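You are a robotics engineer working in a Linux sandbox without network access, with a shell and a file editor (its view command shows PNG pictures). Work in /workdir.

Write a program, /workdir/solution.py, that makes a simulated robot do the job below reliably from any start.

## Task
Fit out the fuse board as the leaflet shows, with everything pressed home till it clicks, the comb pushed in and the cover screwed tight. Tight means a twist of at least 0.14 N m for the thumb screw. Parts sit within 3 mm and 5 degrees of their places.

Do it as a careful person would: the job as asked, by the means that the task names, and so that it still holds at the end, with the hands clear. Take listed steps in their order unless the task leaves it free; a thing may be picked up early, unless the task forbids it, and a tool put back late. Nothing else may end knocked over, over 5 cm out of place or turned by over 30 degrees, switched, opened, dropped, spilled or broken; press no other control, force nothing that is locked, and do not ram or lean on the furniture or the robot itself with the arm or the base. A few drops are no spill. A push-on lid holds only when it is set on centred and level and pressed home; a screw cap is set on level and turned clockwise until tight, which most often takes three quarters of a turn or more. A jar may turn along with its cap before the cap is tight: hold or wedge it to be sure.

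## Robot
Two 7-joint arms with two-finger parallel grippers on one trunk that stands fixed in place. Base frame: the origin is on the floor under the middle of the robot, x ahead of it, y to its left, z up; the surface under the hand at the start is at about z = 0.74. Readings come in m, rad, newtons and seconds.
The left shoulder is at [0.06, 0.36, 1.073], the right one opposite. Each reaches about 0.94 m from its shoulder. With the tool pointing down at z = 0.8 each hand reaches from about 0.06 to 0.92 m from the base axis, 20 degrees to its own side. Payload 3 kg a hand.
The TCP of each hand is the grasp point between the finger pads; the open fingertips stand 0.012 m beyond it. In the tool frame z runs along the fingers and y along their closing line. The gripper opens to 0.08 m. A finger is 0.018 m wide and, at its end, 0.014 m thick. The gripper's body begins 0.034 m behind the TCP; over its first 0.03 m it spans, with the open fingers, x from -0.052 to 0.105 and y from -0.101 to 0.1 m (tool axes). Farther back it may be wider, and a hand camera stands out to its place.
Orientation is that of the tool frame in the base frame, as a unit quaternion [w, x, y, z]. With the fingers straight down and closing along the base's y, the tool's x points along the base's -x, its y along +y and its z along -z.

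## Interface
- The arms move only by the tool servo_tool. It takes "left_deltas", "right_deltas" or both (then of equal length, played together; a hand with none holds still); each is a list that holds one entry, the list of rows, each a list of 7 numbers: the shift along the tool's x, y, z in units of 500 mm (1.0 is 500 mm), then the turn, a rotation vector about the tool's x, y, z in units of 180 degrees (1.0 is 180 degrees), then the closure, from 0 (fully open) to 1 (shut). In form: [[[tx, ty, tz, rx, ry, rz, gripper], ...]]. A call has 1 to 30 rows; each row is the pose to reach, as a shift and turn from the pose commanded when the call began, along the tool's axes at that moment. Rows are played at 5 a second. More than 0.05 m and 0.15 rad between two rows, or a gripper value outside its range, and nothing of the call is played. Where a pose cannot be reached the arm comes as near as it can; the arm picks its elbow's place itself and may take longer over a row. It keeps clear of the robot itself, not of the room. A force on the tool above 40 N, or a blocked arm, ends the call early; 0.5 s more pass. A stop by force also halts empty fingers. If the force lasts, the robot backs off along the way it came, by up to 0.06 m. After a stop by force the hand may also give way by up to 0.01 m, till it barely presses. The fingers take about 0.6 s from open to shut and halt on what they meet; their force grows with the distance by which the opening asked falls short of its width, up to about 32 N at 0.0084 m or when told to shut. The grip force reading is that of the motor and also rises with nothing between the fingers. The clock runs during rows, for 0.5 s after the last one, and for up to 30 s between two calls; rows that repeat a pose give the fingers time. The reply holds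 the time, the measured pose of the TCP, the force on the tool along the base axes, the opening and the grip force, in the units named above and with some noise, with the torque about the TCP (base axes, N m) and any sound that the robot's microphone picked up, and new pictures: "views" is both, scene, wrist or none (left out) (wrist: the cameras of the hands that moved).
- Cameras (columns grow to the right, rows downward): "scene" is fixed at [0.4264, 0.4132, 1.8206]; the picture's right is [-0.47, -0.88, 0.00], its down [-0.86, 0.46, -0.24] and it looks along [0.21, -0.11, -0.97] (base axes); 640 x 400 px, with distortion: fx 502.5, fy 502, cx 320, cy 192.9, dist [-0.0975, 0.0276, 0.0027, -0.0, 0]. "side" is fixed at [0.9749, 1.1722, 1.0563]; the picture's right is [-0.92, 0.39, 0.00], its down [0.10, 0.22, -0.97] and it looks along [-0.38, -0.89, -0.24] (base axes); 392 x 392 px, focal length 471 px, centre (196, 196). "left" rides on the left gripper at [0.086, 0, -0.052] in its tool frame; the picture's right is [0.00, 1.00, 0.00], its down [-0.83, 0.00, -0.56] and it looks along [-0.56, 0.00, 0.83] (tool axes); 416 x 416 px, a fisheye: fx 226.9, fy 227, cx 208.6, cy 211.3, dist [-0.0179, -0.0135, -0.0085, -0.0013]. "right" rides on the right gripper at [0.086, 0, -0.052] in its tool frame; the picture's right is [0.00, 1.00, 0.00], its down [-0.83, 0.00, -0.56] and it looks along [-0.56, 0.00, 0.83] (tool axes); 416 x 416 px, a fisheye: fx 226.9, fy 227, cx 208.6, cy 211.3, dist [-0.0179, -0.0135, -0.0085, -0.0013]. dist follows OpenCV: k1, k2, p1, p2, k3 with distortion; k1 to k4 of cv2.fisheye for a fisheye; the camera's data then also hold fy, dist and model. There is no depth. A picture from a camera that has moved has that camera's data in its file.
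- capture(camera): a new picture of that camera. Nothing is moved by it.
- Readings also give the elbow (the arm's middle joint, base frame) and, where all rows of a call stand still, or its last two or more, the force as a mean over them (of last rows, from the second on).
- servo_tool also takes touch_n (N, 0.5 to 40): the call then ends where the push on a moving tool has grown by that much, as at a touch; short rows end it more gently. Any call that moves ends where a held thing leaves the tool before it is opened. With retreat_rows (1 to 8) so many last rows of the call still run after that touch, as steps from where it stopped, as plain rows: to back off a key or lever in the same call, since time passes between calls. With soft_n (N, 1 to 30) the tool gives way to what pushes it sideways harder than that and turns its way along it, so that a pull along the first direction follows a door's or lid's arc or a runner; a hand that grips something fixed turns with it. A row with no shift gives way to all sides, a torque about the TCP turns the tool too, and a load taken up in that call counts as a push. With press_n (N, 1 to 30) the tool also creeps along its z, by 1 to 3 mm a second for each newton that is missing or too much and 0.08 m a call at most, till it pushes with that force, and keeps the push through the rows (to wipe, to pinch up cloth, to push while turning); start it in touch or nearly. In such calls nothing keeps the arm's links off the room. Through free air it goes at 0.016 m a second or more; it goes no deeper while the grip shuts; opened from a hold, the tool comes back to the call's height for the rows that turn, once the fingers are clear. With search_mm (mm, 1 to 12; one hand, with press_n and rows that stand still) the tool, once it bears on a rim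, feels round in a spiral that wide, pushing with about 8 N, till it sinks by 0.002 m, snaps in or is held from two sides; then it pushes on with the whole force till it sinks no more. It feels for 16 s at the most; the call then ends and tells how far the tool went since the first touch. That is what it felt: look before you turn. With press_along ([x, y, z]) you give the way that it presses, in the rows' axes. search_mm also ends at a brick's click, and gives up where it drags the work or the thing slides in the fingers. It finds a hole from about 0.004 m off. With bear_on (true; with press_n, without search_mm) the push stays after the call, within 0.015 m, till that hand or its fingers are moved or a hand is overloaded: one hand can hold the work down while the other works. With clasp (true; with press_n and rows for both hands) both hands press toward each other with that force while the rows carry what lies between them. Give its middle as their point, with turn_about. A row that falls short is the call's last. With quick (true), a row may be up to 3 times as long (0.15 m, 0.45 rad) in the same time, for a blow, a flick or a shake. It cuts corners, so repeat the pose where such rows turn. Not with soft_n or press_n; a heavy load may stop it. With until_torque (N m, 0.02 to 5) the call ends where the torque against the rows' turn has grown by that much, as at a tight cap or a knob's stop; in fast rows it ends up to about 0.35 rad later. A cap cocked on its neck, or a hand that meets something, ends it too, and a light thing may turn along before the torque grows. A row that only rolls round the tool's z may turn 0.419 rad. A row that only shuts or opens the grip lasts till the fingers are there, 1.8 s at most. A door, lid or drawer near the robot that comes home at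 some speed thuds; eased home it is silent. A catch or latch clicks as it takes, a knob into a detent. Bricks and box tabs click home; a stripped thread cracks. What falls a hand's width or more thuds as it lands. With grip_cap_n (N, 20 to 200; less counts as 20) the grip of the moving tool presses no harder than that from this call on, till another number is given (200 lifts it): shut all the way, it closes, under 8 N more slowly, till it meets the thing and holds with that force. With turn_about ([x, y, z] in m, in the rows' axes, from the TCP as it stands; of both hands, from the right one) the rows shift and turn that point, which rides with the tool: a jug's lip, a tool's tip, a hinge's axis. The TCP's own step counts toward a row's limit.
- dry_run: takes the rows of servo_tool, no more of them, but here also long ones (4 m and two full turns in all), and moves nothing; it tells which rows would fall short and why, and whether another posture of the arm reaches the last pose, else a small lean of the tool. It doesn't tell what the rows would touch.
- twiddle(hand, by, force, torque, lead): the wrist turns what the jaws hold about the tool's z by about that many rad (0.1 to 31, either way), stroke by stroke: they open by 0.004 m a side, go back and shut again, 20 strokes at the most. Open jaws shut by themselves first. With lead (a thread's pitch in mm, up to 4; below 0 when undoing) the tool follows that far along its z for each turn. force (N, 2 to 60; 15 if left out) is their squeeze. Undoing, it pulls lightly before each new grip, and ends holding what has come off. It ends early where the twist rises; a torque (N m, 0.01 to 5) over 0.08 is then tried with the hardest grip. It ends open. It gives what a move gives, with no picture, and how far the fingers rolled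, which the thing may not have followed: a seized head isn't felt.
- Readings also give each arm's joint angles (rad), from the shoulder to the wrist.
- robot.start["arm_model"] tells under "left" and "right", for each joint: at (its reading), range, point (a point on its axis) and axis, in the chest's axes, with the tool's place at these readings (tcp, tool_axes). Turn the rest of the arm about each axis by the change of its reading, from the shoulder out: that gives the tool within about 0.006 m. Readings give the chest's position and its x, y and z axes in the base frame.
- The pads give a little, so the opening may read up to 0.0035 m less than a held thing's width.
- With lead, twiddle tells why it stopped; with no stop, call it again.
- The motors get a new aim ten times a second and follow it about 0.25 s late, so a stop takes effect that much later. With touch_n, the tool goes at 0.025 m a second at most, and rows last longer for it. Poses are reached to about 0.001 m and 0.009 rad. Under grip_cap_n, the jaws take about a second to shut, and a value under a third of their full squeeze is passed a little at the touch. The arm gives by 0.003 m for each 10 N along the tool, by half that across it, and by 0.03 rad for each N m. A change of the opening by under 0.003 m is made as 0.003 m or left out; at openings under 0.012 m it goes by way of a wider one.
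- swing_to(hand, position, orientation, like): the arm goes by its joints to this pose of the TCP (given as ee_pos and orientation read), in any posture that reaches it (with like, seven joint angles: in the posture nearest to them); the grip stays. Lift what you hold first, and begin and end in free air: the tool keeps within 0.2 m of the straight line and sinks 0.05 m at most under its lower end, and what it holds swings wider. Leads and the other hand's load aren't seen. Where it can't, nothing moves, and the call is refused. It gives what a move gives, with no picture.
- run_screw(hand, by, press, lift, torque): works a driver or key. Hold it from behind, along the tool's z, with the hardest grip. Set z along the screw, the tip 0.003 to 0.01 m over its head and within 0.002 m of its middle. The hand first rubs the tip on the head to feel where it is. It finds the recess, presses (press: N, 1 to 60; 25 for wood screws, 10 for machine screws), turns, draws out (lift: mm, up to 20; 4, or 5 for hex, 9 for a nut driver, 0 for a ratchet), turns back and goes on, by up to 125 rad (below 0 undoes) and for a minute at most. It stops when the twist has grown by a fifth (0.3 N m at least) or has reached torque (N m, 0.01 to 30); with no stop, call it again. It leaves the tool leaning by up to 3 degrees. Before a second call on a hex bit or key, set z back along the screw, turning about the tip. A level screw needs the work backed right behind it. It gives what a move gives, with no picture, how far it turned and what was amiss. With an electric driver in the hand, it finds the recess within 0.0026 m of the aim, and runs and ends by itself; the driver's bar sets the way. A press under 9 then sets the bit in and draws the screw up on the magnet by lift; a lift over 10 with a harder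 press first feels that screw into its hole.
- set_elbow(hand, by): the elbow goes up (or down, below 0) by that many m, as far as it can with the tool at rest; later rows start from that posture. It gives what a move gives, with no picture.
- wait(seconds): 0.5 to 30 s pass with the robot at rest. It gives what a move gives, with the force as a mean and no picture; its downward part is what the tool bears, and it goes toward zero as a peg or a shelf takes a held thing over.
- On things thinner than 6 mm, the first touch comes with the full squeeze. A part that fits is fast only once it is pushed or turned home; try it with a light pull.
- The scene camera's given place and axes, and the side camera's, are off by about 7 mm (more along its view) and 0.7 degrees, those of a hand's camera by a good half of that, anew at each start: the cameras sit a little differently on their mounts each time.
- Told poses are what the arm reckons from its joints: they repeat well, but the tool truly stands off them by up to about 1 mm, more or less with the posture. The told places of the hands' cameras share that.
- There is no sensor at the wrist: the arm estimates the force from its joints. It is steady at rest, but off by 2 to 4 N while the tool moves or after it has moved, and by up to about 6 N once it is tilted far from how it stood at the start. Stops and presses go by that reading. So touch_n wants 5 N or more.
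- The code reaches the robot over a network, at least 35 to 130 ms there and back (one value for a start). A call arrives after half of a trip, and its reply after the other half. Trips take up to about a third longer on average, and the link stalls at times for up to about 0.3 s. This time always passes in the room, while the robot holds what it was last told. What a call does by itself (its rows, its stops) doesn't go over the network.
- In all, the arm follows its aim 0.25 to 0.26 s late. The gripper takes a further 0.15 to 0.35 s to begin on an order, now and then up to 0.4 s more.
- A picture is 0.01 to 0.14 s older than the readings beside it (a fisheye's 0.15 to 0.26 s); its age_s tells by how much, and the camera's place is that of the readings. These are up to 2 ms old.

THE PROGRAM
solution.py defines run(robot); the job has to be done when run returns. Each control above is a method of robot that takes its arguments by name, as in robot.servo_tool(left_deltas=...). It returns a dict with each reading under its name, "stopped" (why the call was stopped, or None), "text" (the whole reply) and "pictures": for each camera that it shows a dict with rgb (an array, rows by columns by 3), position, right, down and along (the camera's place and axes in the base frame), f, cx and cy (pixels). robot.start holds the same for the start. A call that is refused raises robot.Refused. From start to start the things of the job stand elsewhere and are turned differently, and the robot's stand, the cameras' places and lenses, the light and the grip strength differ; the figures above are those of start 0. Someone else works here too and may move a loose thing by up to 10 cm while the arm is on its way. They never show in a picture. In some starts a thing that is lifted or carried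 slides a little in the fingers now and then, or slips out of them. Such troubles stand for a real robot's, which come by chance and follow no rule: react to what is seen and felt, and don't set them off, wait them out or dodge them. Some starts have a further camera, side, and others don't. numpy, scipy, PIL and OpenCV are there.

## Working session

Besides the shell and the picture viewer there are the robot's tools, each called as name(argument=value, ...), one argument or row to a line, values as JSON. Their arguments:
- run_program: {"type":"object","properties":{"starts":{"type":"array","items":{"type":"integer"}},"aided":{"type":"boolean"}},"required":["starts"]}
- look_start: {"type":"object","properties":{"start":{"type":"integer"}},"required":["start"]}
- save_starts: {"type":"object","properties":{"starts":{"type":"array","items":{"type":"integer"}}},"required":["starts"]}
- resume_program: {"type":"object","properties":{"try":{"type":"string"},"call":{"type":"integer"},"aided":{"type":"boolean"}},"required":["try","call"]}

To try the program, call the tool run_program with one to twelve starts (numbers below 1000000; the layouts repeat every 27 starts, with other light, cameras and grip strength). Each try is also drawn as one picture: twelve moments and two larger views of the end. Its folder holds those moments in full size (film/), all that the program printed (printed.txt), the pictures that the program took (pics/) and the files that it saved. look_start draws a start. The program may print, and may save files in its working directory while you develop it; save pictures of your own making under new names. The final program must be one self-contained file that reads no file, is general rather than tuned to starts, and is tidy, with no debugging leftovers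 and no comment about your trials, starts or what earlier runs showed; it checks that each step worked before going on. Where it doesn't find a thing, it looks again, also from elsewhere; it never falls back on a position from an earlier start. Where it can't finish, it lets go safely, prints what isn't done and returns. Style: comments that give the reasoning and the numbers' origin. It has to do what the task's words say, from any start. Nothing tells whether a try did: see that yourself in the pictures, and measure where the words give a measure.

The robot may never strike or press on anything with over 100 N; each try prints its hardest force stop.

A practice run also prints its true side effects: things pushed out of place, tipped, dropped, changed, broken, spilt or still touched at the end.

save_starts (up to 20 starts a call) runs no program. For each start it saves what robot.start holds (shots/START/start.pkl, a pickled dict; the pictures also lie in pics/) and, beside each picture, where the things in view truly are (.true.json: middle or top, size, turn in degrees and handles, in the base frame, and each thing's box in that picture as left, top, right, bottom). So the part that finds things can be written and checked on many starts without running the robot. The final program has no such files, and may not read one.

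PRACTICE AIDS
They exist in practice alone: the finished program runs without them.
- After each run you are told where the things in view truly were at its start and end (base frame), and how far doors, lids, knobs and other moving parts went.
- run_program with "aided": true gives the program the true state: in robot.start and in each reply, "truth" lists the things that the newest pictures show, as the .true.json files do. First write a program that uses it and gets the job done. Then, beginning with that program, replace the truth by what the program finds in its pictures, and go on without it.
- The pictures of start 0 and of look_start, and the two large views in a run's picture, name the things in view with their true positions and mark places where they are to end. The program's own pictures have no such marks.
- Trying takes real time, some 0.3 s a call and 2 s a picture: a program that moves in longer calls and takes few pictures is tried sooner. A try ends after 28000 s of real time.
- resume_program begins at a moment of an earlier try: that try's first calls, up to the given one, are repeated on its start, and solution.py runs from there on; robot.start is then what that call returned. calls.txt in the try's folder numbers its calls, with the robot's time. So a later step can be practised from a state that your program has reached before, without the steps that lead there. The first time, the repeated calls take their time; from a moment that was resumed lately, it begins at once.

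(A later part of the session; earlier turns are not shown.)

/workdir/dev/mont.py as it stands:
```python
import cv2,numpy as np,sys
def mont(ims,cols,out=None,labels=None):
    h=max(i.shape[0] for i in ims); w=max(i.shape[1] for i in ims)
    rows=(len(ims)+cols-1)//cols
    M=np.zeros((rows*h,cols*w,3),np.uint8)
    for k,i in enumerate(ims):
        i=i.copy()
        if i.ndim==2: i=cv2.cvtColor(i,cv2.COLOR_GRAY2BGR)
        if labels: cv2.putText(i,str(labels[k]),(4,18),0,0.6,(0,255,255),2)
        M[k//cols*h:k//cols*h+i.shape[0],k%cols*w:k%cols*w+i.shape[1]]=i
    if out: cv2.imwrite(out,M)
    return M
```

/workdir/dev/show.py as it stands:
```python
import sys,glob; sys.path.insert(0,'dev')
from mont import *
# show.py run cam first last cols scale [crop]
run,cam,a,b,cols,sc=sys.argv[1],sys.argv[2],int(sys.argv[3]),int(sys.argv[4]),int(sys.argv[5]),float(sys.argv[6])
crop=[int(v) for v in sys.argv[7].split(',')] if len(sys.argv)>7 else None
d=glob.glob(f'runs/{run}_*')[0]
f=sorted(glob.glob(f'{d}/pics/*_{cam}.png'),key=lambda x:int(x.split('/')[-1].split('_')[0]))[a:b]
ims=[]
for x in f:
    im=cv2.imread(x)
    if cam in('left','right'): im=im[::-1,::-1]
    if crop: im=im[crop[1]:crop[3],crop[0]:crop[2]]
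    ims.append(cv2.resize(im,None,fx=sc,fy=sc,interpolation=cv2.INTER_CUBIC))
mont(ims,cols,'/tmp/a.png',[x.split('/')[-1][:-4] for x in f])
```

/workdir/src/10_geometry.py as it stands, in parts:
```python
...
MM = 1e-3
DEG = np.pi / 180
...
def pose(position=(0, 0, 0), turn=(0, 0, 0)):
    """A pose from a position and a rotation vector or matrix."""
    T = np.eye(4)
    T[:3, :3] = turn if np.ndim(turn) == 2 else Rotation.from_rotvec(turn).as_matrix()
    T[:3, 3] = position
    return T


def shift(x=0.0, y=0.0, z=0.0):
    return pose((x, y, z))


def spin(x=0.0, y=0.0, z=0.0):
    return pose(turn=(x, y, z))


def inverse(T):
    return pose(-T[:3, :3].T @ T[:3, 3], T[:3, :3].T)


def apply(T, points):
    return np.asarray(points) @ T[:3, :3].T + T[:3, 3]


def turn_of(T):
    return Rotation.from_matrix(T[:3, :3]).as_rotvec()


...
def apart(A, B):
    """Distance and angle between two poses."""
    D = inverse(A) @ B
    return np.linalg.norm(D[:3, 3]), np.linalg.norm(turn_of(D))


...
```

View /tmp/a.png

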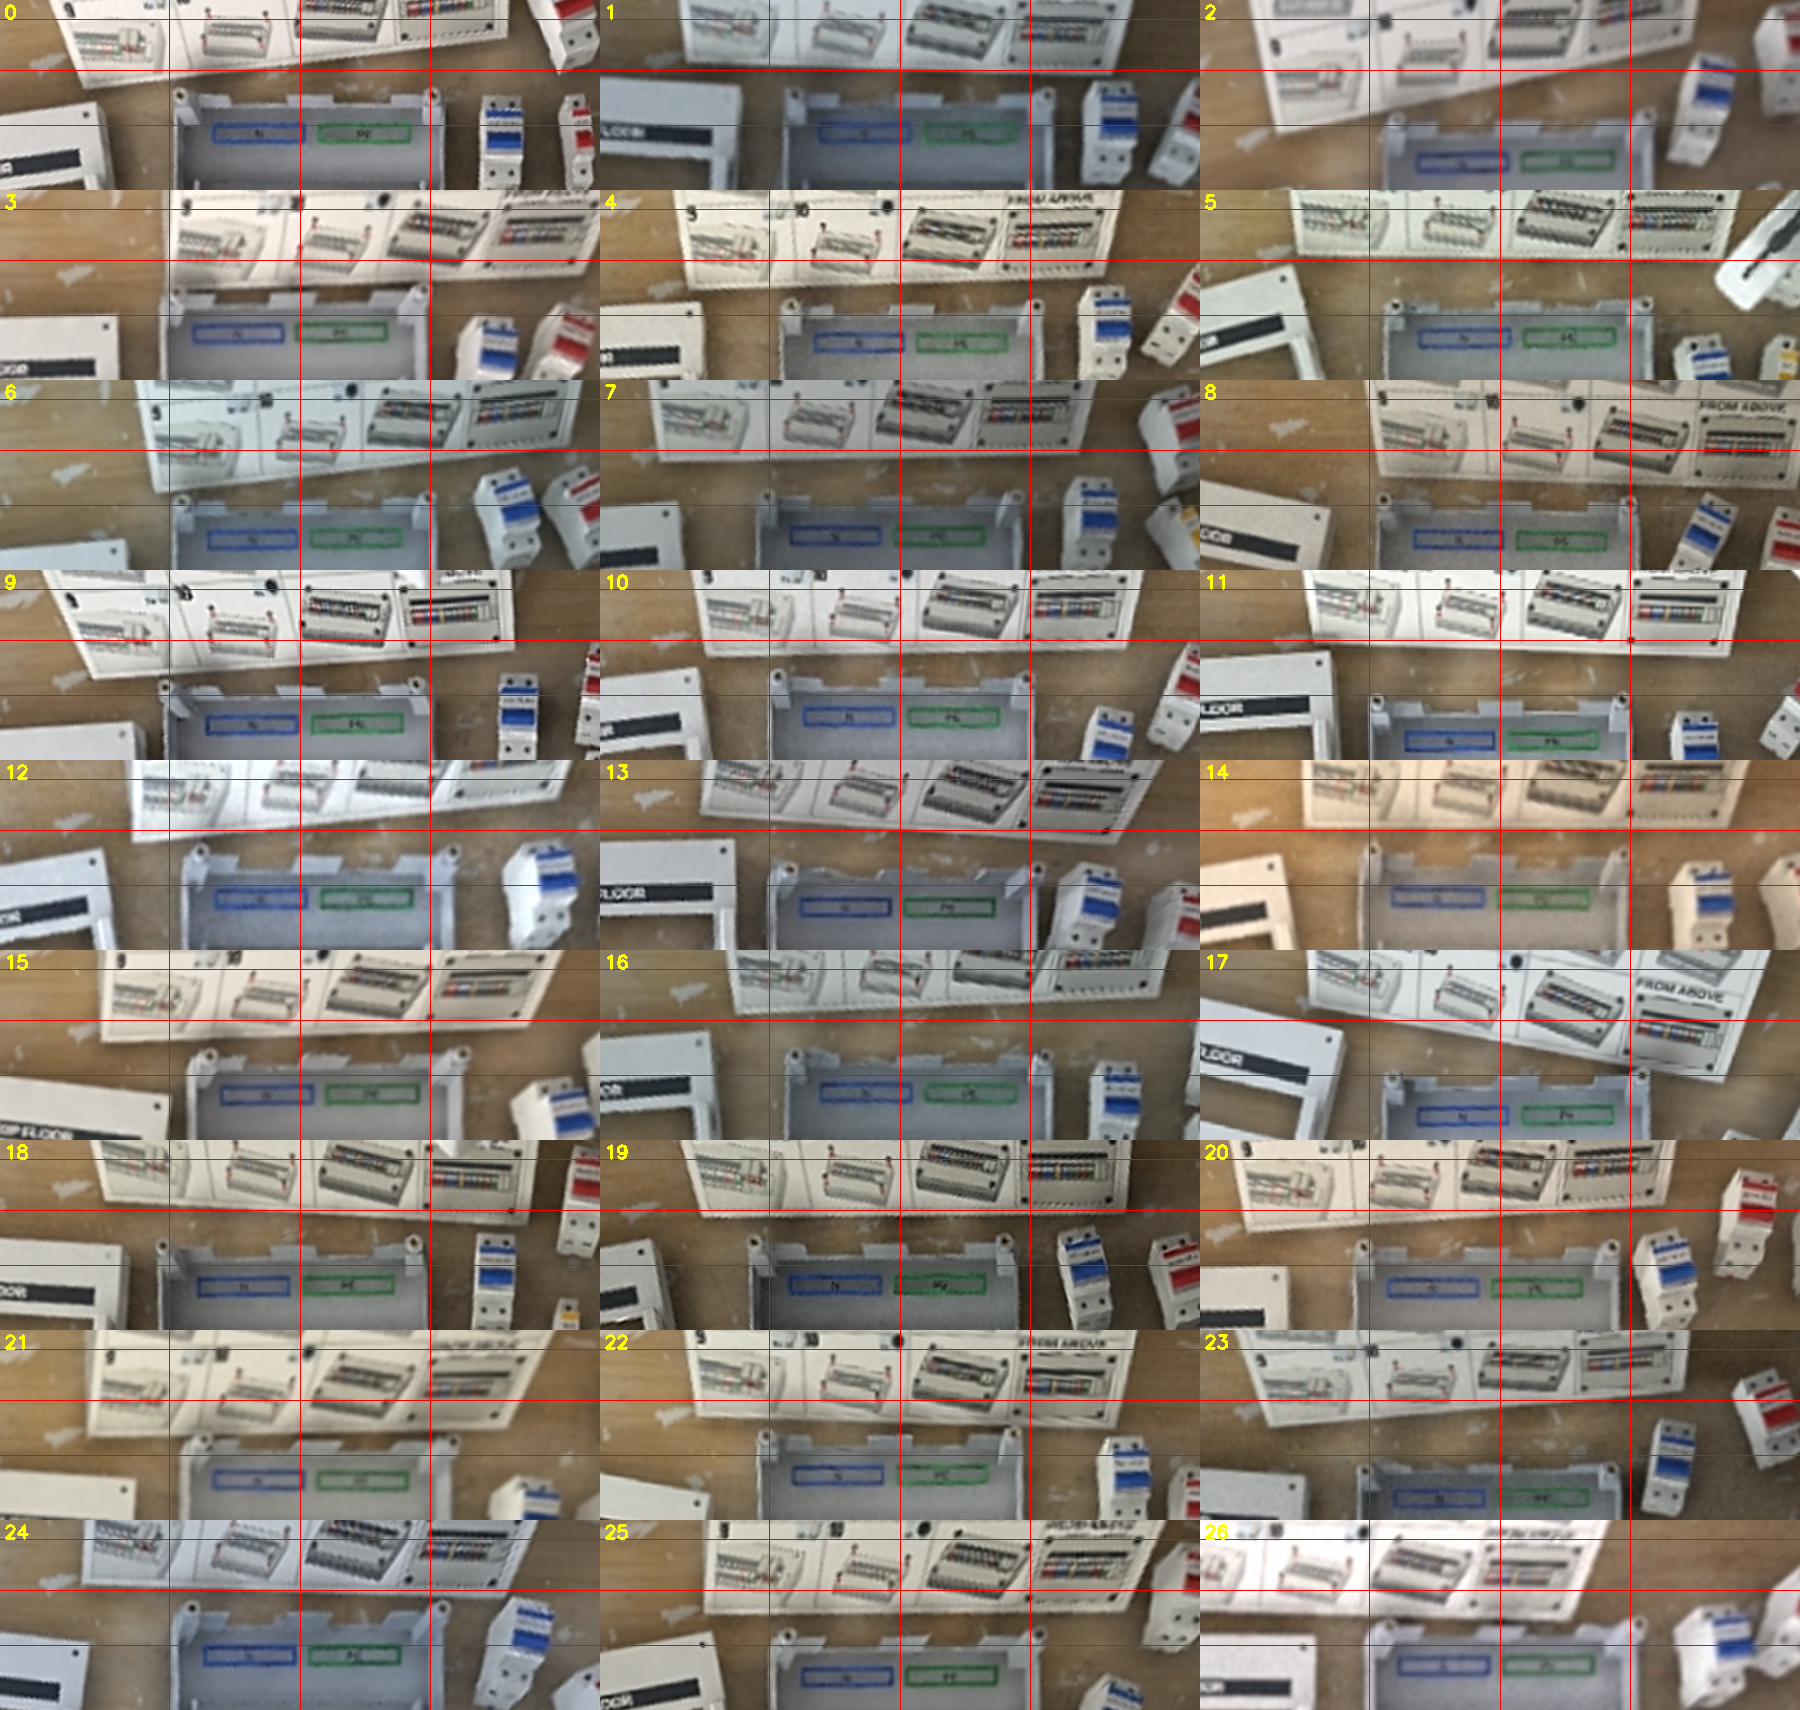

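```bash
cd /workdir; cat > dev/hand1.py <<'E'
np.set_printoptions(precision=4,suppress=True,linewidth=200)
def quat_mat(q): return Rotation.from_quat([q[1],q[2],q[3],q[0]]).as_matrix()
DOWN=spin(y=np.pi)
class Hand:
    def __init__(s,robot,side):
        s.robot=robot; s.side=side; s.take(robot.start); s.cmd=s.T.copy(); s.grip=0.0; s.frame=np.eye(4)
    def take(s,r):
        s.r=r; s.T=pose(r[s.side+'_ee_pos'],quat_mat(r[s.side+'_orientation']))
        s.f=np.array(r[s.side+'_force']); s.tq=np.array(r[s.side+'_ft_torque']); s.q=np.array(r[s.side+'_joint angles']); s.open=r[s.side+'_opening']
    def log(s,tag=''):
        r=s.r; F=s.frame; M=inverse(F)@s.T
        extra={k:v for k,v in r.items() if not(k.startswith(('left_','right_','chest','left j','right j')) or k in('text','clock','truth','pictures','stopped'))}
        print(f"{tag} {s.side[0]} t{r['clock']:.1f} p",np.round(M[:3,3]*1e3,1),'err',np.round(F[:3,:3].T@(s.T[:3,3]-s.cmd[:3,3])*1e3,1),np.round(F[:3,:3].T@turn_of(s.T@inverse(s.cmd))*1e3,0),'f',np.round(F[:3,:3].T@s.f,1),'tq',np.round(F[:3,:3].T@s.tq,2),'o',s.open,r[s.side+'_finger_force'],r['stopped'] or '',extra or '')
    def go(s,T=None,opening=None,step=0.04,hold=0,tag='',n=None,**kw):
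        T=s.cmd if T is None else T
        if opening is not None: s.grip=1-opening/0.08
        while True:
            D=inverse(s.cmd)@T; d=D[:3,3]; w=turn_of(D)
            m=n or max(1,int(np.ceil(max(np.linalg.norm(d)/step,np.linalg.norm(w)/0.14))))
            rows=[[*map(float,d*k/m/0.5),*map(float,w*k/m/np.pi),float(s.grip)] for k in range(1,m+1)]
            rows+=[rows[-1]]*hold
            r=s.robot.servo_tool(**{s.side+'_deltas':[rows[:30]]},**kw); s.take(r)
            l=np.array(rows[:30][-1]); s.cmd=s.cmd@pose(l[:3]*.5,l[3:6]*np.pi)
            s.log(tag)
            if r['stopped'] or 'press_n' in kw or 'soft_n' in kw or apart(s.cmd,s.T)[0]>0.008: s.cmd=s.T.copy(); break
            if len(rows)<=30: break
        return r
    def exact(s,T,**kw):
        s.go(T,hold=1,**kw)
        for k in range(3):
            d,a=apart(s.T,T)
            if d<0.0003 and a<0.003: break
            s.go(T@inverse(s.T)@s.cmd,hold=1,tag='  fix')
        M=inverse(s.frame); print('   left over',np.round((apply(M,s.T[:3,3])-apply(M,T[:3,3]))*1e3,2),round(apart(s.T,T)[1],4))
    def pic(s): return s.robot.capture(camera=s.side)
    def over(s,T,z=0.90,**kw):
        up=lambda X:pose([X[0,3],X[1,3],max(z,X[2,3])],X[:3,:3])
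        s.go(up(s.cmd)); s.go(up(T),**kw)
def at(x,y,yaw): return pose((x,y,.7402),(0,0,yaw*DEG))
def tool(x,y,z,yaw): return pose((x*MM,y*MM,z*MM),(0,0,yaw*DEG))@DOWN
def truth(r,*names):
    for t in r.get('truth',[]):
        if not names or any(n in t['name'] for n in names):
            print('    TRUE',t['name'],np.round(apply(inverse(BOX),t['centre'])*1e3,1),t['yaw'],'tilt',t['tilt'],t['foot_top_z'])
BOX=at(.6818,.2437,-140.28)
E
cat > dev/e2.py <<'E'
def run(robot):
    L=Hand(robot,'left'); R=Hand(robot,'right')
    # hand shape, seen by the right camera
    L.go(pose((.55,.15,1.0),(0,0,0))@DOWN,opening=0.03)
    R.go(pose((.5,-.3,1.05),(0,0,np.pi/2))@DOWN)
    R.go(pose((.55,-.05,1.05),(0,0,np.pi/2))@spin(y=-45*DEG)@DOWN,hold=2); R.pic()
    for a in (45,90,-45,-90):
        L.go(pose((.55,.15,1.0),(0,0,a*DEG))@DOWN,hold=2); R.pic()
    R.go(pose((.4,-.4,1.05),(0,0,0))@DOWN)
    L.frame=bar=at(.3796,.2691,-134.13)
    L.over(bar@tool(0,0,17,180),opening=0.03)
    L.exact(bar@tool(0,0,40,180)); L.pic()
    L.exact(bar@tool(0,0,17,180)); L.pic()
    L.go(opening=0,hold=4,tag='grip'); L.pic()
    L.frame=BOX
    L.over(BOX@tool(-52,66,60,180),z=.86)
    L.exact(BOX@tool(-52,66,30,180)); truth(L.pic(),'neutral')
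    for k in range(12):
        r=L.go(shift(z=-.0015)@L.cmd,hold=2,tag='down')
        if L.f[2]>25: break
    print(r['text'])
    truth(L.pic(),'neutral','box')
    L.go(shift(z=.006)@L.cmd,hold=2)
    L.go(opening=.025,hold=3)
    L.go(shift(z=.08)@L.cmd,hold=2); truth(L.pic(),'neutral','box')
E
cat src/10_geometry.py dev/hand1.py dev/e2.py > solution.py
```

```text
(no output)
```

run_program(
  starts=[0],
  aided=true,
)

```text
start 0: the program ran to its end; ended at 65 s after 48 calls; force stops 0; side effects: none; picture: runs/008_start0/film.png
truly, at the start (base frame, m): fuse board box middle [0.682, 0.244, 0.771], turned -140.0 degrees; comb busbar middle [0.517, 0.317, 0.748], turned -125.0 degrees; cable entry plate middle [0.564, 0.456, 0.753], turned -135.0 degrees; cable entry plate middle [0.584, 0.407, 0.753], turned -134.0 degrees; fuse board cover middle [0.914, 0.468, 0.763], turned -132.0 degrees; red main switch middle [0.603, -0.042, 0.778], turned -117.0 degrees; blue residual current switch middle [0.571, 0.091, 0.778], turned -140.0 degrees; yellow twenty-five amp breaker middle [0.425, 0.068, 0.778], turned -129.0 degrees; blue twenty amp breaker middle [0.502, 0.18, 0.778], turned -132.0 degrees; grey sixteen amp breaker middle [0.389, -0.031, 0.778], turned -149.0 degrees; grey sixteen amp breaker middle [0.473, 0.157, 0.778], turned -135.0 degrees; red ten amp breaker middle [0.515, 0.044, 0.778], turned -134.0 degrees; green six amp breaker middle [0.51, -0.071, 0.778], turned -169.0 degrees; blue neutral bar middle [0.379, 0.27, 0.752], turned -134.0 degrees; green earth bar middle [0.318, 0.084, 0.752], turned -106.0 degrees; blanking plug middle [0.67, 0.487, 0.748], turned -116.0 degrees
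truly, at the end (base frame, m): fuse board box middle [0.682, 0.244, 0.771], turned -140.0 degrees; comb busbar middle [0.517, 0.317, 0.748], turned -125.0 degrees; cable entry plate middle [0.564, 0.456, 0.753], turned -135.0 degrees; cable entry plate middle [0.584, 0.407, 0.753], turned -134.0 degrees; fuse board cover middle [0.914, 0.468, 0.763], turned -132.0 degrees; red main switch middle [0.603, -0.042, 0.778], turned -117.0 degrees; blue residual current switch middle [0.571, 0.091, 0.778], turned -140.0 degrees; yellow twenty-five amp breaker middle [0.425, 0.068, 0.778], turned -129.0 degrees; blue twenty amp breaker middle [0.503, 0.179, 0.778], turned -132.0 degrees; grey sixteen amp breaker middle [0.389, -0.031, 0.778], turned -149.0 degrees; grey sixteen amp breaker middle [0.474, 0.156, 0.778], turned -134.0 degrees; red ten amp breaker middle [0.515, 0.044, 0.778], turned -134.0 degrees; green six amp breaker middle [0.51, -0.071, 0.778], turned -169.0 degrees; blue neutral bar middle [0.448, 0.215, 0.746], turned -145.0 degrees; green earth bar middle [0.318, 0.084, 0.752], turned -106.0 degrees; blanking plug middle [0.67, 0.487, 0.748], turned -116.0 degrees
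err [-0.7 -0.2  0.4] [ 7.  2. -3.] f [ 1.6 -0.6  3.2] tq [ 0.18  0.02 -0.19] o 0.0 21.6  
down l t51.8 p [-52.4  66.   21.9] err [-0.6 -0.3  0.6] [ 9.  1. -5.] f [ 0.6 -0.9  4. ] tq [ 0.21 -0.12  0.  ] o 0.0 22.0  
down l t53.1 p [-52.5  66.1  21. ] err [-0.7 -0.2  1.2] [11.  2. -5.] f [ 0.2 -3.3  5.3] tq [ 0.33 -0.18 -0.04] o 0.0 21.7  
down l t54.3 p [-52.5  66.1  20.9] err [-0.7 -0.2  2.6] [11.  2. -5.] f [ 1.  -4.3  7.6] tq [ 0.32 -0.2  -0.05] o 0.0 21.8  
down l t55.5 p [-52.5  66.1  20.9] err [-0.7 -0.2  4.1] [11.  2. -5.] f [ 1.7 -5.   9.5] tq [ 0.32 -0.2  -0.04] o 0.0 21.7  
down l t56.7 p [-52.5  66.7  20.8] err [-0.8  0.3  5.5] [10.  3. -5.] f [ 1.6 -5.  11.9] tq [ 0.23 -0.27 -0.07] o 0.0 21.9  
down l t58.0 p [-52.5  66.7  20.7] err [-0.8  0.3  6.9] [10.  3. -5.] f [ 1.5 -4.3 13.6] tq [ 0.18 -0.3  -0.04] o 0.0 21.5  
down l t59.2 p [-52.5  66.7  20.6] err [-0.8  0.3  8.3] [10.  5. -3.] f [ 2.8 -6.  17.4] tq [ 0.19 -0.29 -0.06] o 0.0 21.8  
clock: 59.2
left_ee_pos: [0.7648, 0.226, 0.7608]
left_orientation: [0.004, -0.34, 0.941, -0.003]
left_force: [-6.0, 2.8, 17.4]
left_mean force: [-5.97, 2.72, 17.27]
left_ft_torque: [-0.33, 0.1, -0.06]
left_opening: 0.0
left_finger_force: 21.8
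left_joint angles: [-0.122, 1.005, 0.393, 1.419, -0.464, 0.801, 1.121]
left_elbow: [0.369, 0.366, 1.178]
right_ee_pos: [0.3991, -0.4003, 1.0505]
right_orientation: [0.001, 0.0, 1.0, 0.002]
right_force: [-0.4, -0.1, 0.3]
right_mean force: [-0.48, -0.06, 0.2]
right_ft_torque: [-0.31, 0.09, -0.07]
right_opening: 0.08
right_finger_force: 0.1
right_joint angles: [-0.248, -0.637, 0.124, 2.723, 0.089, 1.052, -0.192]
right_elbow: [-0.0559, -0.3199, 1.376]
left joints allow a turn about the tool's z of: [5.061, -1.571]
chest position: [-0.0005, 0.0, 1.0732]
chest axes: [[1.0, 0.0, 0.0006], [0.0, 1.0, 0.0001], [-0.0006, -0.0001, 1.0]]
    TRUE fuse board box [-0.3 -0.1 30.8] -140.0 tilt 0 [0.74, 0.802]
    TRUE blue neutral bar [ 198.2 -127.3    5.8] -145.0 tilt 90 [0.74, 0.752]
 l t60.5 p [-52.5  66.8  20.9] err [-0.   0.1 -5.7] [-3. -1. -2.] f [-1.  -1.   6.5] tq [ 0.14 -0.26 -0.04] o 0.0 21.9  
 l t62.8 p [-52.6  66.7  21.1] err [-0.1  0.1 -5.5] [-3. -1. -2.] f [ 0.7 -0.9  0.4] tq [ 0.13 -0.08 -0.14] o 0.025 0.0  
 l t64.4 p [-52.5  67.6  98.1] err [-0.   0.9 -8.5] [-10.  -5.   0.] f [0.1 0.2 0.7] tq [-0.2  -0.16 -0.31] o 0.025 0.1  
    TRUE fuse board box [-0.3 -0.1 30.8] -140.0 tilt 0 [0.74, 0.802]
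    TRUE blue neutral bar [ 198.2 -127.3    5.8] -145.0 tilt 90 [0.74, 0.752]
```

```bash
cd /workdir; head -45 runs/008_start0/printed.txt | cut -c1-250; python3 dev/show.py 008 right 1 6 5 0.95; cp /tmp/a.png /tmp/b.png; python3 dev/show.py 008 left 1 7 5 0.95; python3 -c "
import cv2,numpy as np
cv2.imwrite('/tmp/a.png',np.vstack([cv2.imread('/tmp/b.png'),cv2.imread('/tmp/a.png')]))"
```

```text
 l t2.4 p [ 549.7  149.4 1000. ] err [-0.3 -0.6  0. ] [4. 0. 2.] f [0.  0.9 0.8] tq [-0.19  0.11 -0.1 ] o 0.0306 0.1  
 r t5.4 p [ 499.9 -300.6 1049.4] err [-0.1 -0.6 -0.6] [1. 1. 6.] f [ 0.7  0.5 -1.1] tq [-0.27  0.2  -0.09] o 0.08 0.1  
 r t7.8 p [ 549.9  -50.6 1050.1] err [-0.1 -0.6  0.1] [-2.  1. -3.] f [ 1.3  0.8 -0.6] tq [-0.29  0.09  0.14] o 0.08 0.1  
 l t10.2 p [ 549.4  150.  1000.1] err [-0.6  0.   0.1] [ 3. -1. -1.] f [-1.2 -1.9  0.6] tq [ 0.18 -0.18 -0.03] o 0.0306 0.0  
 l t12.6 p [ 549.7  149.6 1000.4] err [-0.3 -0.4  0.4] [ 6. -0.  3.] f [-0.1 -1.6  0.1] tq [ 0.25  0.1  -0.27] o 0.0306 0.1  
 l t17.1 p [ 550.5  150.2 1000.2] err [0.5 0.2 0.2] [-4.  2.  1.] f [-0.9 -2.5 -0.3] tq [ 0.23 -0.09 -0.08] o 0.0306 0.1  
 l t19.4 p [ 550.   149.6 1000.5] err [ 0.  -0.4  0.5] [ 0.  3. -1.] f [0.3 1.  1.2] tq [-0.12  0.07 -0.26] o 0.0306 0.1  
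 r t22.8 p [ 399.5 -400.1 1050. ] err [-0.5 -0.1  0. ] [ 6. -4. -2.] f [-0.2  1.5  0. ] tq [-0.27  0.13 -0.17] o 0.08 0.0  
 l t23.6 p [-33.2 205.  259.9] err [-0.1 -0.2  0.1] [-2. -2.  0.] f [ 2.  -0.6 -0.6] tq [ 0.01  0.25 -0.08] o 0.0306 0.2  
 l t27.6 p [ -0.6  -0.3 160. ] err [-0.6 -0.3  0.2] [4. 0. 5.] f [1.6 1.7 0.1] tq [-0.01  0.1  -0.02] o 0.0306 0.1  
 l t29.4 p [-0.1 -0.4 39.7] err [-0.1 -0.4 -0.3] [ 0. -0.  2.] f [ 1.7 -0.6  0.7] tq [-0.03  0.22 -0.09] o 0.0306 0.1  
  fix l t30.4 p [-0.2 -0.1 40.6] err [-0.3 -0.4  0.3] [1. 2. 3.] f [ 1.  -1.2 -0.1] tq [-0.12  0.15 -0.12] o 0.0306 0.1  
  fix l t31.4 p [-0.1  0.6 39.5] err [-0.4  0.1 -0.2] [1. 2. 3.] f [ 2.1 -1.2  0.8] tq [ 0.07  0.06 -0.03] o 0.0306 0.1  
  fix l t32.4 p [ 0.1 -0.2 39.5] err [-0.4 -0.1 -0.7] [1. 2. 4.] f [ 1.7 -0.2  0.2] tq [-0.14  0.19 -0.07] o 0.0306 0.0  
   left over [ 0.07 -0.21 -0.5 ] 0.0005
 l t33.6 p [ 0.1 -0.1 16.9] err [ 0.1 -0.1 -0.1] [-0. -0.  1.] f [-0.2 -1.3  1.6] tq [ 0.01 -0.23 -0.32] o 0.0306 0.0  
   left over [ 0.14 -0.14 -0.1 ] 0.0005
grip l t35.7 p [-0.  -0.1 17. ] err [-0.  -0.1  0. ] [-0. -0.  1.] f [-0.3 -1.4  1.6] tq [ 0.01 -0.24 -0.33] o 0.0112 32.2  
 l t37.1 p [ 216.  -213.5  120. ] err [-0.2 -0.9  0.2] [2. 1. 1.] f [ 1.8 -0.5 -0.9] tq [ 0.04  0.11 -0.19] o 0.0 21.7 stopped in row 3 (left hand): the held thing left the tool; the commanded pose is now the measured one {'stopped in row 3 (left han
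 l t39.9 p [-53.   65.8 118.5] err [-1.  -0.2 -1.3] [-8.  1.  0.] f [1.5 0.2 0.1] tq [-0.05 -0.13 -0.08] o 0.0 21.7  
 l t41.3 p [-52.2  65.8  29.7] err [-0.2 -0.2 -0.3] [-4.  1. -2.] f [ 1.  -1.   1.8] tq [ 0.02 -0.01 -0.18] o 0.0 21.7  
  fix l t42.3 p [-52.2  65.8  30. ] err [-0.4 -0.4 -0.3] [-8.  3. -3.] f [ 1.  -1.   1.8] tq [ 0.01  0.   -0.18] o 0.0 21.8  
  fix l t43.3 p [-51.8  66.1  30. ] err [-0.2 -0.3 -0.3] [ 2. -1. -3.] f [ 0.7 -1.1  0.2] tq [0.05 0.03 0.01] o 0.0 22.2  
  fix l t44.4 p [-51.9  66.1  29.9] err [-0.2 -0.2 -0.4] [-2.  1. -3.] f [1.3 0.1 0.6] tq [-0.04  0.12 -0.3 ] o 0.0 21.8  
   left over [ 0.08  0.14 -0.1 ] 0.004
    TRUE blue neutral bar [ 198.2 -127.3    5.8] -145.0 tilt 90 [0.74, 0.752]
down l t45.7 p [-51.9  66.3  28.5] err [-0.2 -0.  -0.3] [-2.  1. -3.] f [ 0.7 -0.4  0.9] tq [ 0.02 -0.01 -0.16] o 0.0 21.9  
down l t46.9 p [-51.9  66.1  26.8] err [-0.2 -0.2 -0.5] [ 3.  1. -3.] f [ 0.8 -0.9  1.2] tq [ 0.08  0.09 -0.22] o 0.0 20.9  
down l t48.2 p [-52.   66.2  26. ] err [-0.2 -0.1  0.2] [ 5.  2. -3.] f [ 0.9 -0.3  2.3] tq [ 0.01  0.08 -0.24] o 0.0 22.1  
down l t49.4 p [-52.   66.1  24.5] err [-0.2 -0.3  0.2] [ 5.  2. -3.] f [ 1.8 -2.5  2.8] tq [ 0.3   0.1  -0.16] o 0.0 21.4  
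down l t50.6 p [-52.4  66.2  23.2] err [-0.7 -0.2  0.4] [ 7.  2. -3.] f [ 1.6 -0.6  3.2] tq [ 0.18  0.02 -0.19] o 0.0 21.6  
down l t51.8 p [-52.4  66.   21.9] err [-0.6 -0.3  0.6] [ 9.  1. -5.] f [ 0.6 -0.9  4. ] tq [ 0.21 -0.12  0.  ] o 0.0 22.0  
down l t53.1 p [-52.5  66.1  21. ] err [-0.7 -0.2  1.2] [11.  2. -5.] f [ 0.2 -3.3  5.3] tq [ 0.33 -0.18 -0.04] o 0.0 21.7  
down l t54.3 p [-52.5  66.1  20.9] err [-0.7 -0.2  2.6] [11.  2. -5.] f [ 1.  -4.3  7.6] tq [ 0.32 -0.2  -0.05] o 0.0 21.8  
down l t55.5 p [-52.5  66.1  20.9] err [-0.7 -0.2  4.1] [11.  2. -5.] f [ 1.7 -5.   9.5] tq [ 0.32 -0.2  -0.04] o 0.0 21.7  
down l t56.7 p [-52.5  66.7  20.8] err [-0.8  0.3  5.5] [10.  3. -5.] f [ 1.6 -5.  11.9] tq [ 0.23 -0.27 -0.07] o 0.0 21.9  
down l t58.0 p [-52.5  66.7  20.7] err [-0.8  0.3  6.9] [10.  3. -5.] f [ 1.5 -4.3 13.6] tq [ 0.18 -0.3  -0.04] o 0.0 21.5  
down l t59.2 p [-52.5  66.7  20.6] err [-0.8  0.3  8.3] [10.  5. -3.] f [ 2.8 -6.  17.4] tq [ 0.19 -0.29 -0.06] o 0.0 21.8  
clock: 59.2
left_ee_pos: [0.7648, 0.226, 0.7608]
left_orientation: [0.004, -0.34, 0.941, -0.003]
left_force: [-6.0, 2.8, 17.4]
left_mean force: [-5.97, 2.72, 17.27]
left_ft_torque: [-0.33, 0.1, -0.06]
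left_opening: 0.0
```

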